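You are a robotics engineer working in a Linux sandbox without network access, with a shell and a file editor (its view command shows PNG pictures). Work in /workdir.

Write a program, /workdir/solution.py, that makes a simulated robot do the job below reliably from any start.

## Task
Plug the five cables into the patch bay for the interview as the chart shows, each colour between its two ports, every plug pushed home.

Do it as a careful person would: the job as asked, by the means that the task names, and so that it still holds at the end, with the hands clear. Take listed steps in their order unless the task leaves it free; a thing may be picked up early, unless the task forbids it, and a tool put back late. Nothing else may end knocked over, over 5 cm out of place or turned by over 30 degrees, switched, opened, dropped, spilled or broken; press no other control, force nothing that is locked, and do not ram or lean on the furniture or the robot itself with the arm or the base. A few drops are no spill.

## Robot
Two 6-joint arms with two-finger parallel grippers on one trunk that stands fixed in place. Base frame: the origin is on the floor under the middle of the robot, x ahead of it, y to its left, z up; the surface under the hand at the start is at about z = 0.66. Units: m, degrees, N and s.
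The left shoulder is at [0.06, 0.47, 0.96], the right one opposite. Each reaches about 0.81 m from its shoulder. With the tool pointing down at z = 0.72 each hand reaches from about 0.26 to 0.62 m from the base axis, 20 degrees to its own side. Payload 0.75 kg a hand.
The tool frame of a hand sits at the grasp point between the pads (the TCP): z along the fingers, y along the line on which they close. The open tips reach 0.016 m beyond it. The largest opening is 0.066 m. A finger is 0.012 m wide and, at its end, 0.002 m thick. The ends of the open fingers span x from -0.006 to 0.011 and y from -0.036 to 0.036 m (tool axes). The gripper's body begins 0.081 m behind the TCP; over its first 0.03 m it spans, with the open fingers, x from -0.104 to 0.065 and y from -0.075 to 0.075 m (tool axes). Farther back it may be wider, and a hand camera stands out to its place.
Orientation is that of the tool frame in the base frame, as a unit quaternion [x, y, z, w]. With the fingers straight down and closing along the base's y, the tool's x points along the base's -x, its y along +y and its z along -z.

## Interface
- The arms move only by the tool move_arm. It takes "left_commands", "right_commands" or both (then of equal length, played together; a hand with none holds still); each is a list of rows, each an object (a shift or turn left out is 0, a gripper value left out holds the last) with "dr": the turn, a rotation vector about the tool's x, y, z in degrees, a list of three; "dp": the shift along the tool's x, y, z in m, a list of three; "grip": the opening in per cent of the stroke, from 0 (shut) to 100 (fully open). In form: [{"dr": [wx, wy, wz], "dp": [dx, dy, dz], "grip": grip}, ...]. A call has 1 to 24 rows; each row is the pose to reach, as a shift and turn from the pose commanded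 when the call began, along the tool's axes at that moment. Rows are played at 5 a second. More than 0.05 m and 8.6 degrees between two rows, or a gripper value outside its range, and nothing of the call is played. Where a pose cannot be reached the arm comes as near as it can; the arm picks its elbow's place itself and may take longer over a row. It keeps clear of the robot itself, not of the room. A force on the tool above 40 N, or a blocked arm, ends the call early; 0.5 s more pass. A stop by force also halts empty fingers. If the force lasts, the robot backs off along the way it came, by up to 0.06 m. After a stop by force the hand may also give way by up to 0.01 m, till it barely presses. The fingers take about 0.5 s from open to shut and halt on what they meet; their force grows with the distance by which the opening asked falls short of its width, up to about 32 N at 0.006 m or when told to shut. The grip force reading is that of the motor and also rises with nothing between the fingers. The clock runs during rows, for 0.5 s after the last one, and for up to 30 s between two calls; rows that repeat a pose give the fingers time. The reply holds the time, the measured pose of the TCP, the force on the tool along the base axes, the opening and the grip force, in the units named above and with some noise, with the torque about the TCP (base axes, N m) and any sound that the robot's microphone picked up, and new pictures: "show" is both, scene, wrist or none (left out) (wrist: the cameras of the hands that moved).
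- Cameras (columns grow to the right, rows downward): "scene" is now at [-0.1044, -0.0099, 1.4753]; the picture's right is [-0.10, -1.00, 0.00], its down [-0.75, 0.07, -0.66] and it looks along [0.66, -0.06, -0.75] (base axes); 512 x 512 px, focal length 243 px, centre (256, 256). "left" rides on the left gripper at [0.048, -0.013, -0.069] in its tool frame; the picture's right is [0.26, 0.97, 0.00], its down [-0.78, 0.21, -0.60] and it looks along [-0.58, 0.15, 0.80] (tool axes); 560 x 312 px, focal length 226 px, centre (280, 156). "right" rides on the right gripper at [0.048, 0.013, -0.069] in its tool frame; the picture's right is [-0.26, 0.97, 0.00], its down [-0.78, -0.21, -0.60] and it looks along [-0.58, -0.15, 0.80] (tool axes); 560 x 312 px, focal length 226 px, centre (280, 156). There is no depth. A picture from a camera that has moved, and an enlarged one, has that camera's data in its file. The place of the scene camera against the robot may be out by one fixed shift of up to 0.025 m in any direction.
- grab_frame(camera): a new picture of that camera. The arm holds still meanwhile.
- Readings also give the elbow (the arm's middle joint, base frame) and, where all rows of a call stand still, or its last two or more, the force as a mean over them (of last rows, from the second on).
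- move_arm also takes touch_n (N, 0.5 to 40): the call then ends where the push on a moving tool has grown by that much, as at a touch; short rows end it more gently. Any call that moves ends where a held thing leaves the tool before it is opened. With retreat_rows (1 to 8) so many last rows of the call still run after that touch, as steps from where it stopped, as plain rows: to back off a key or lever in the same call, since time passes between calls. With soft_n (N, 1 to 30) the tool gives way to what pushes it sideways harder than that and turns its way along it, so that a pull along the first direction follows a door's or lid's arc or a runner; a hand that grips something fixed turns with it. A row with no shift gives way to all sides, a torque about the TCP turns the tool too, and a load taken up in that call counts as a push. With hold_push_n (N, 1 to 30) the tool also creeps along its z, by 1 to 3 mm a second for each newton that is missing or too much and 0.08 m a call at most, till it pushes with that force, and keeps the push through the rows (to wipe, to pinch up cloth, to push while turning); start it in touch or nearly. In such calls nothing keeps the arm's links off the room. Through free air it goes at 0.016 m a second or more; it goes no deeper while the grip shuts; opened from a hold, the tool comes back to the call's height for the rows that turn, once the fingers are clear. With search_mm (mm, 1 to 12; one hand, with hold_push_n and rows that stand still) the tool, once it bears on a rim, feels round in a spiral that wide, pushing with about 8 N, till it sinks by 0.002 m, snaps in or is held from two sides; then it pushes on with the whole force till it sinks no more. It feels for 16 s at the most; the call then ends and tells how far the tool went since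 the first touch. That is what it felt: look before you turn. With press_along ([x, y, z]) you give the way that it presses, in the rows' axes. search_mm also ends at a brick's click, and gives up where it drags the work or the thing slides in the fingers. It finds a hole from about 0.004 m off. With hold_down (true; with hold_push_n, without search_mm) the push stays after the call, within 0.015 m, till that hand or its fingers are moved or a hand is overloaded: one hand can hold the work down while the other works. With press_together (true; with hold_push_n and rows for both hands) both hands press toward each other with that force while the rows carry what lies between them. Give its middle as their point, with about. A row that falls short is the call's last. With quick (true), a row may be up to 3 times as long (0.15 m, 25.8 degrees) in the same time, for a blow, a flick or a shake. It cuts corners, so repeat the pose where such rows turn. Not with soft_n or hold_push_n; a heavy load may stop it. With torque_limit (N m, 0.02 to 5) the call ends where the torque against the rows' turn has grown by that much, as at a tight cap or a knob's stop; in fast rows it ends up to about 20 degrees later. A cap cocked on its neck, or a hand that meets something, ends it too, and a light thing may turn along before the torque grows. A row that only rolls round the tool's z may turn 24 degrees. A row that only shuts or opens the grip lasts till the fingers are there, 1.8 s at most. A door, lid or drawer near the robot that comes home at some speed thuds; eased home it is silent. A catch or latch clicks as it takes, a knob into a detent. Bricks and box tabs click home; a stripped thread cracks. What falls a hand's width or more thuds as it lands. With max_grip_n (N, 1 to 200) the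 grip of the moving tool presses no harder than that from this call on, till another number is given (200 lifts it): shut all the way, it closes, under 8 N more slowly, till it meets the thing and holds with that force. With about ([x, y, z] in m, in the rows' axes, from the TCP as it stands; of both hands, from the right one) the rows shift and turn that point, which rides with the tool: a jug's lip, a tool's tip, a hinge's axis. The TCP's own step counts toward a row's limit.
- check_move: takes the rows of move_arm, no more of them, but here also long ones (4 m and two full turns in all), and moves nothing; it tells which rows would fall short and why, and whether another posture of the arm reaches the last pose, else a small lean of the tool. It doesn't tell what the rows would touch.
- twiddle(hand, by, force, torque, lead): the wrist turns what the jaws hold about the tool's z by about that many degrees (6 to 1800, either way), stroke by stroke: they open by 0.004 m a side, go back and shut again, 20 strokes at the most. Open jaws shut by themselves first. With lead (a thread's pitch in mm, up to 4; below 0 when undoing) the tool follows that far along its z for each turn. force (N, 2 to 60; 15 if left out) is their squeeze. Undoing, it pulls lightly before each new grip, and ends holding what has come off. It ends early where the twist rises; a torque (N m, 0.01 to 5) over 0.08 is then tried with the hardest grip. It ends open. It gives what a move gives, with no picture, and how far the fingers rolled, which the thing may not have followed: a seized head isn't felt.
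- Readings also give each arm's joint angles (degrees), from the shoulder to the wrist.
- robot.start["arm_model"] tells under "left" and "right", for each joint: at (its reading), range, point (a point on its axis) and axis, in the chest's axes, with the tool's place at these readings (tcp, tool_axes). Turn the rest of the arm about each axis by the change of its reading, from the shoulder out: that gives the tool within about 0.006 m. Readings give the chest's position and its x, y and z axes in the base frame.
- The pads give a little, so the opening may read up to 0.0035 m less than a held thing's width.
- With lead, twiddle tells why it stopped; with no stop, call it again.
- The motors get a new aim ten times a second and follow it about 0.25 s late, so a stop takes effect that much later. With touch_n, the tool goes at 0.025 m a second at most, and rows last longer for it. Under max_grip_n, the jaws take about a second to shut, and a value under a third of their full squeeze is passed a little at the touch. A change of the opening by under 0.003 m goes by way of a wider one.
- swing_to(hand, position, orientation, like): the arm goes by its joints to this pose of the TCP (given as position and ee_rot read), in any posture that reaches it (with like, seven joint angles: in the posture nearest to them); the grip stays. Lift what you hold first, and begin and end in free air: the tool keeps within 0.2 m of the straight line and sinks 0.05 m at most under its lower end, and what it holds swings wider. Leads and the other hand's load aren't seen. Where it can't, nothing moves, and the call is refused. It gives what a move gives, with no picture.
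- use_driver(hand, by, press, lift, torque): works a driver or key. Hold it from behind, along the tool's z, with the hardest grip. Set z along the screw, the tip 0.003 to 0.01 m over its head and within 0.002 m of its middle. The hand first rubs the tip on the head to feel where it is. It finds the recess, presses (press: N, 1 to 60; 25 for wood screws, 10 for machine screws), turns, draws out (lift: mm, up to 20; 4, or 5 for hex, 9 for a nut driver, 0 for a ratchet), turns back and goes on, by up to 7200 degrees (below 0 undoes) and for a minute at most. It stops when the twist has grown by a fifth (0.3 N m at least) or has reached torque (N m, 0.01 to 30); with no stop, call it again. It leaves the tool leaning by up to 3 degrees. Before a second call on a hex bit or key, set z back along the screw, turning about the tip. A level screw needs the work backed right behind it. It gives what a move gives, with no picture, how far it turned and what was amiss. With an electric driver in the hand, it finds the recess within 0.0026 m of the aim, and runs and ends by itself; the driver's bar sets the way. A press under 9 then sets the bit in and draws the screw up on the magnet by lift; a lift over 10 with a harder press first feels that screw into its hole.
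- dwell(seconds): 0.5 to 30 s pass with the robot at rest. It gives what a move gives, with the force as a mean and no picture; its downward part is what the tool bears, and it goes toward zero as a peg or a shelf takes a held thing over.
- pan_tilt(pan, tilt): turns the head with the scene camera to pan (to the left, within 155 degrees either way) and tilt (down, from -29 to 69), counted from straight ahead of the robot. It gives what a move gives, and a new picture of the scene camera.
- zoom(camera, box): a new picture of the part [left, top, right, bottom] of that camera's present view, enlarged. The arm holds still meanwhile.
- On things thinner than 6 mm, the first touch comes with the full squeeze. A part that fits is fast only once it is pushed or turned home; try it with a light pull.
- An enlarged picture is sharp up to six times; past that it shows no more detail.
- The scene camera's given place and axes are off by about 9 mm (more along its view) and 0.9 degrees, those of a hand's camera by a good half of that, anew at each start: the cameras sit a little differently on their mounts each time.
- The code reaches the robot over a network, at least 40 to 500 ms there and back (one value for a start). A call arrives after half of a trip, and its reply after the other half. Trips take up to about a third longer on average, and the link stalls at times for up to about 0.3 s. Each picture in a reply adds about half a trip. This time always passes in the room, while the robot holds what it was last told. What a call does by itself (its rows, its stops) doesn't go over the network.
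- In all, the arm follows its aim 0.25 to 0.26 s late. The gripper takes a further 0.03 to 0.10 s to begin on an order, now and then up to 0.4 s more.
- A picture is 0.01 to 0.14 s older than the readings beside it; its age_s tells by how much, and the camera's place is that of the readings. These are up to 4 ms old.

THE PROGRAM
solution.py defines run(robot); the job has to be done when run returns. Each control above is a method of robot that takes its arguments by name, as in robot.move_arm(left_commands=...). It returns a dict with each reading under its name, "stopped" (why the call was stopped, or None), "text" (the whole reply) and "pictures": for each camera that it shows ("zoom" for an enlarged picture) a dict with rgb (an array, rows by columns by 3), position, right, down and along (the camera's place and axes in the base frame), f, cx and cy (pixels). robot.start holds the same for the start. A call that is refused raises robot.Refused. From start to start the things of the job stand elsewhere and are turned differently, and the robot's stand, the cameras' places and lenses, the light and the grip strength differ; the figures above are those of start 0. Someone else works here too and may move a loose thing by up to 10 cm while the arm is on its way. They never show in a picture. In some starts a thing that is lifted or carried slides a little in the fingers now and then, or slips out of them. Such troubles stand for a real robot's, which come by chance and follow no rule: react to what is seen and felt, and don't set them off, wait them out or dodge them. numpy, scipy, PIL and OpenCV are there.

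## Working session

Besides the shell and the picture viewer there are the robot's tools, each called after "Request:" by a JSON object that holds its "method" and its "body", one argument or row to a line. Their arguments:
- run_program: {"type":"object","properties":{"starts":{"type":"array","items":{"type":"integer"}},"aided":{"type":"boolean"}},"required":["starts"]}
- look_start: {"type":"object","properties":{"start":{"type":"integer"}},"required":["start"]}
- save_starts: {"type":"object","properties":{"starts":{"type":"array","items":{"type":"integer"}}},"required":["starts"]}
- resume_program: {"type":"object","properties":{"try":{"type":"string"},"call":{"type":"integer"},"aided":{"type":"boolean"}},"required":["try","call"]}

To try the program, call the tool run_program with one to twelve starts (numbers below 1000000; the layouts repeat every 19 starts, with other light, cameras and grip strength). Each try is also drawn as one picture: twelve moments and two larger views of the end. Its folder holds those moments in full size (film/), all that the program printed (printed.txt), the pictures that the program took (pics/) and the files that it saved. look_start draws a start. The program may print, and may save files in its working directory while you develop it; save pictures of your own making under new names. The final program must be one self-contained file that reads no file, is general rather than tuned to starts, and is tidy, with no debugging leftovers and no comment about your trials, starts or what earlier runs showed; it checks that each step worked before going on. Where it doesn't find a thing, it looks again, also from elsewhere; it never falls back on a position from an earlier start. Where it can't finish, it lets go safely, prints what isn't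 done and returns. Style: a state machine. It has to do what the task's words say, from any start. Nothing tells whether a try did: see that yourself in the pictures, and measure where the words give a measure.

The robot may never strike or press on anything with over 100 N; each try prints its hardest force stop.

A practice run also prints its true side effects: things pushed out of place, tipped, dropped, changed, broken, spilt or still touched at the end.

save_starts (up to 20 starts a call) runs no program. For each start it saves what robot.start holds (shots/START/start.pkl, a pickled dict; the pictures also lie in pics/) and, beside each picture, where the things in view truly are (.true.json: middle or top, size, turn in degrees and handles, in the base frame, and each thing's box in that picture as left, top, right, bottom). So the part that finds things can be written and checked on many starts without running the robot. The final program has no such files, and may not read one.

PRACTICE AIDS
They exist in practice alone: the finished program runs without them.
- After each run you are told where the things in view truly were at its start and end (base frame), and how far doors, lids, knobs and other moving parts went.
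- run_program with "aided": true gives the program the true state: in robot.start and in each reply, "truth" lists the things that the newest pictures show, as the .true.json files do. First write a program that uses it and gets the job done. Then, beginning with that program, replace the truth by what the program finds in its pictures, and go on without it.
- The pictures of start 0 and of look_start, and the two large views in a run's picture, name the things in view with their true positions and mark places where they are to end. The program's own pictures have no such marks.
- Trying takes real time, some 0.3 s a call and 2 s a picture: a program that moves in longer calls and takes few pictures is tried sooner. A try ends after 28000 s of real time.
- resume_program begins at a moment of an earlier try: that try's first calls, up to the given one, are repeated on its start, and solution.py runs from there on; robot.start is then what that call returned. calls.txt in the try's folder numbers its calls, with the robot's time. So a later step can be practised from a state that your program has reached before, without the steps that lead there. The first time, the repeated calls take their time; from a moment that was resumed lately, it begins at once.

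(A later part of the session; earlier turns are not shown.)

View /workdir/end19.png

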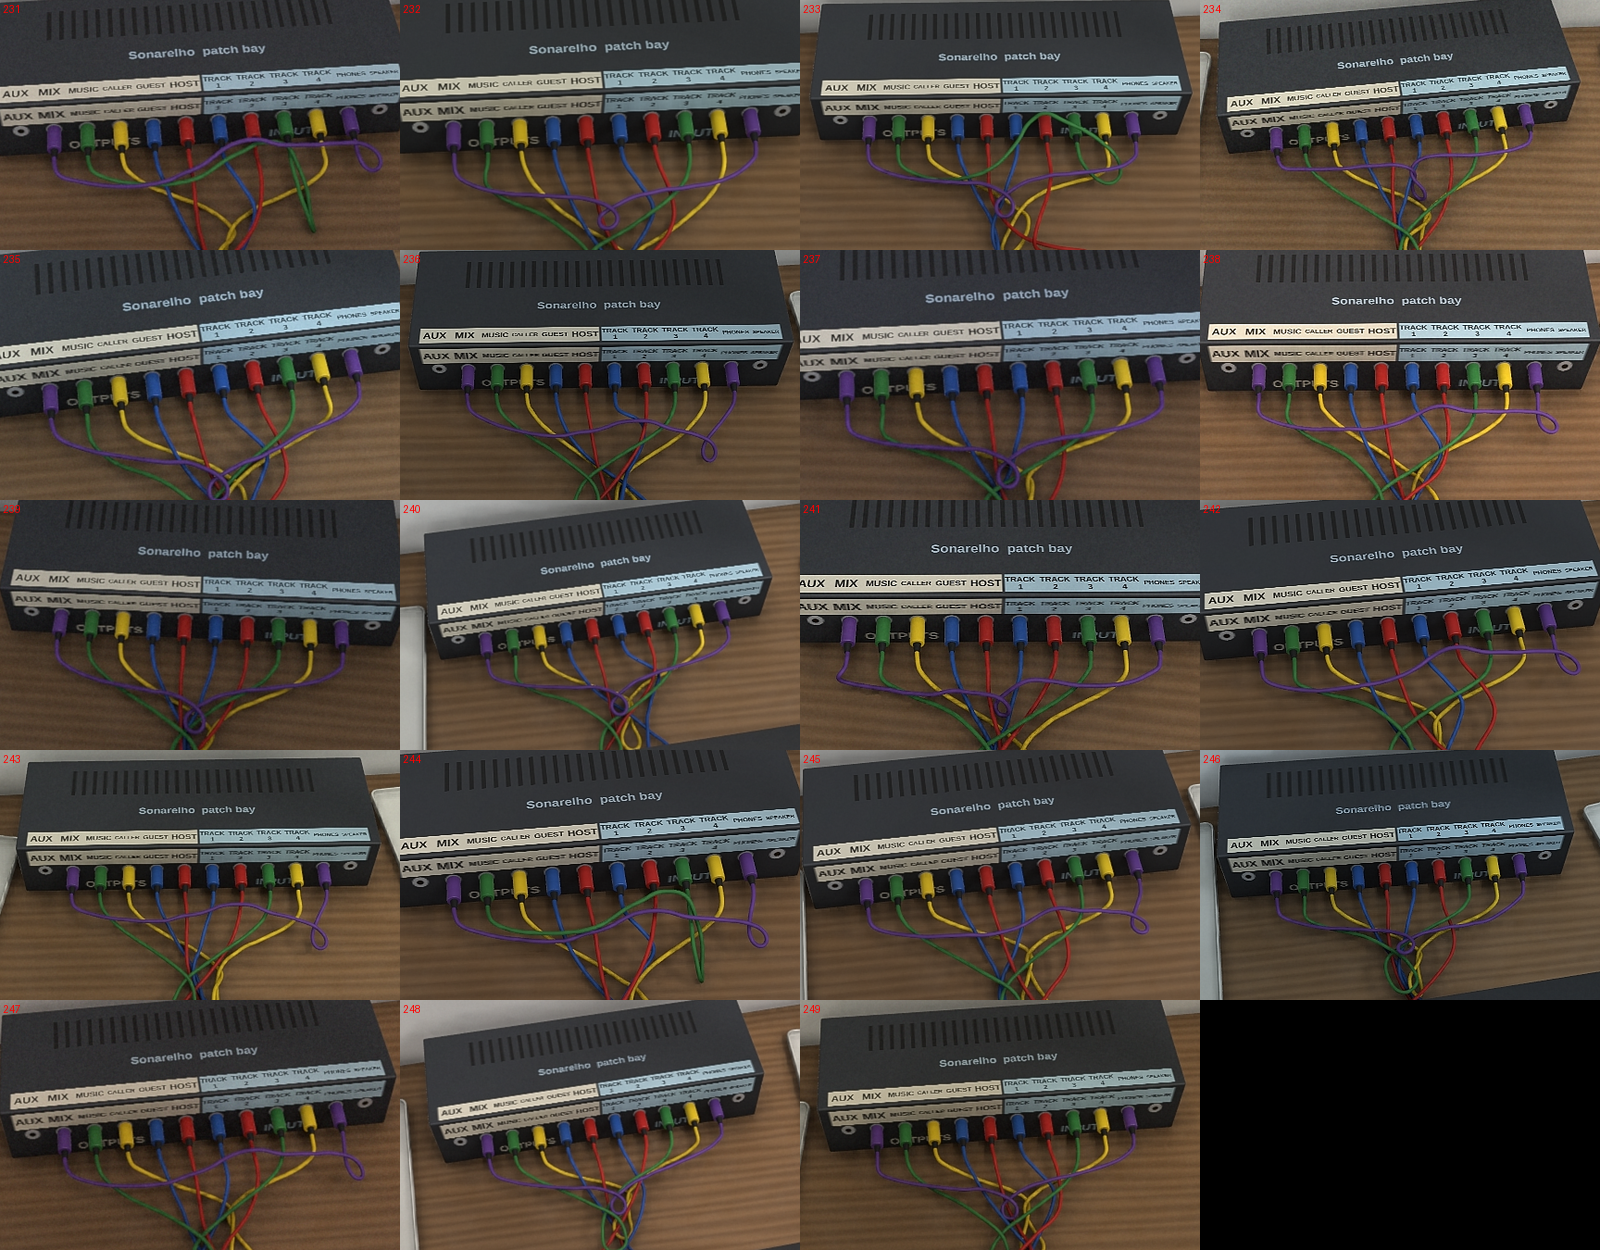

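View /workdir/trays19.png

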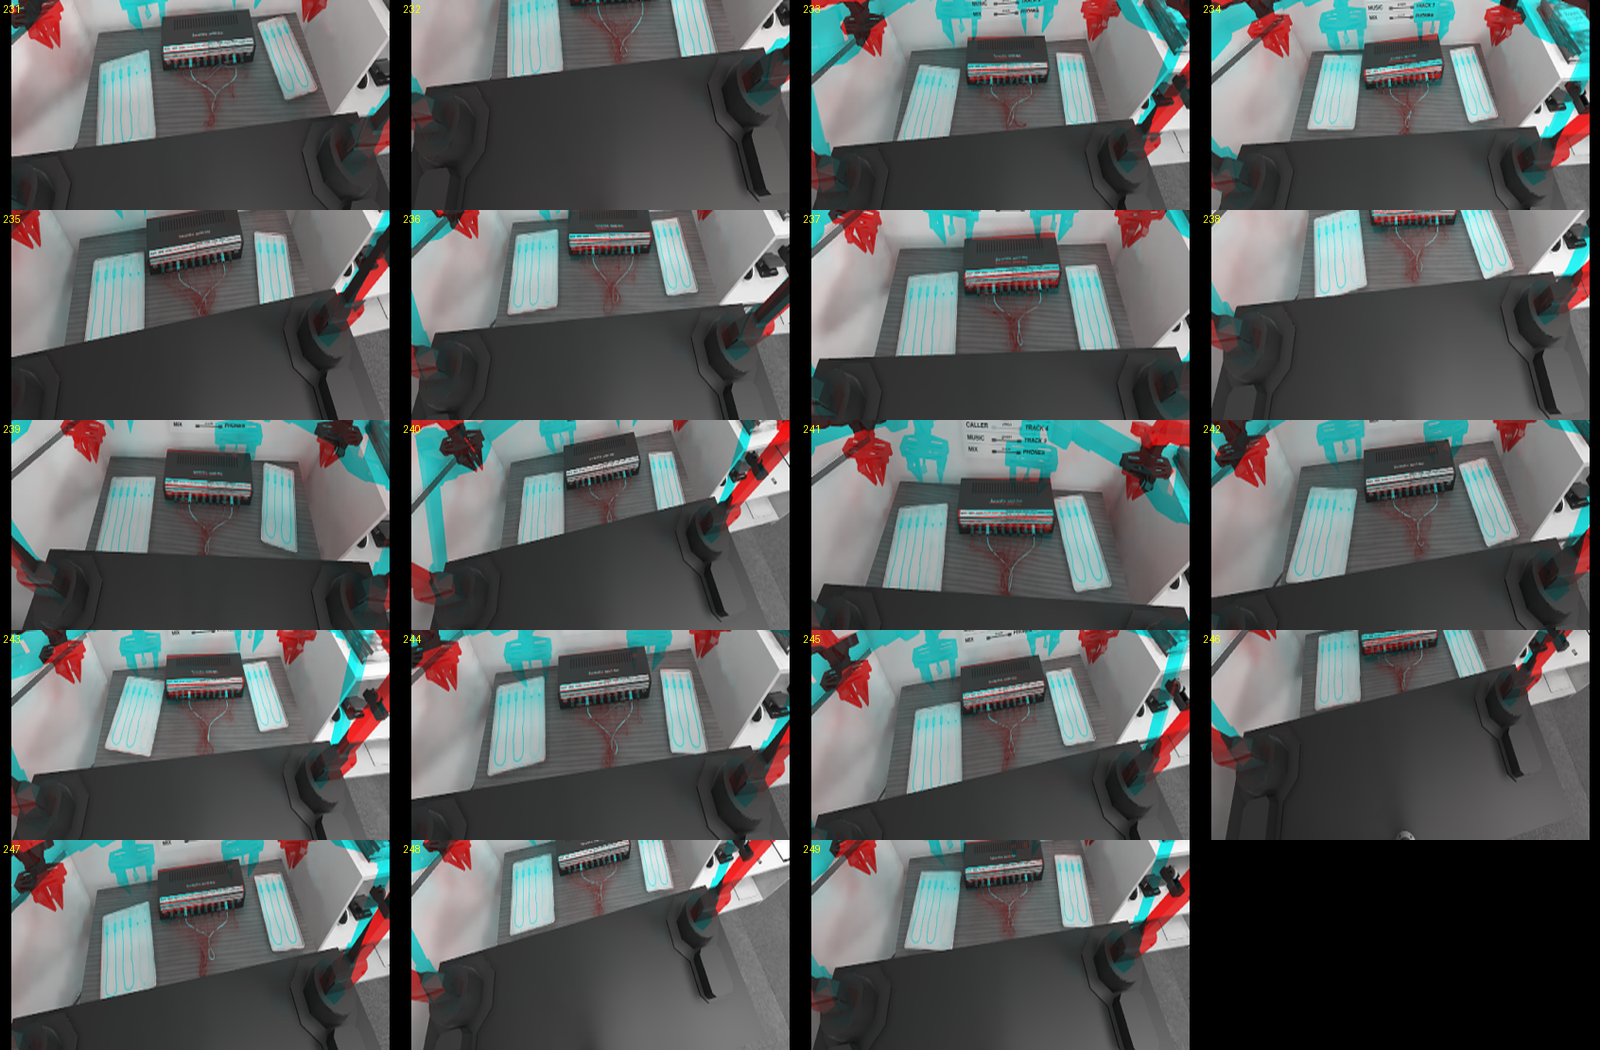

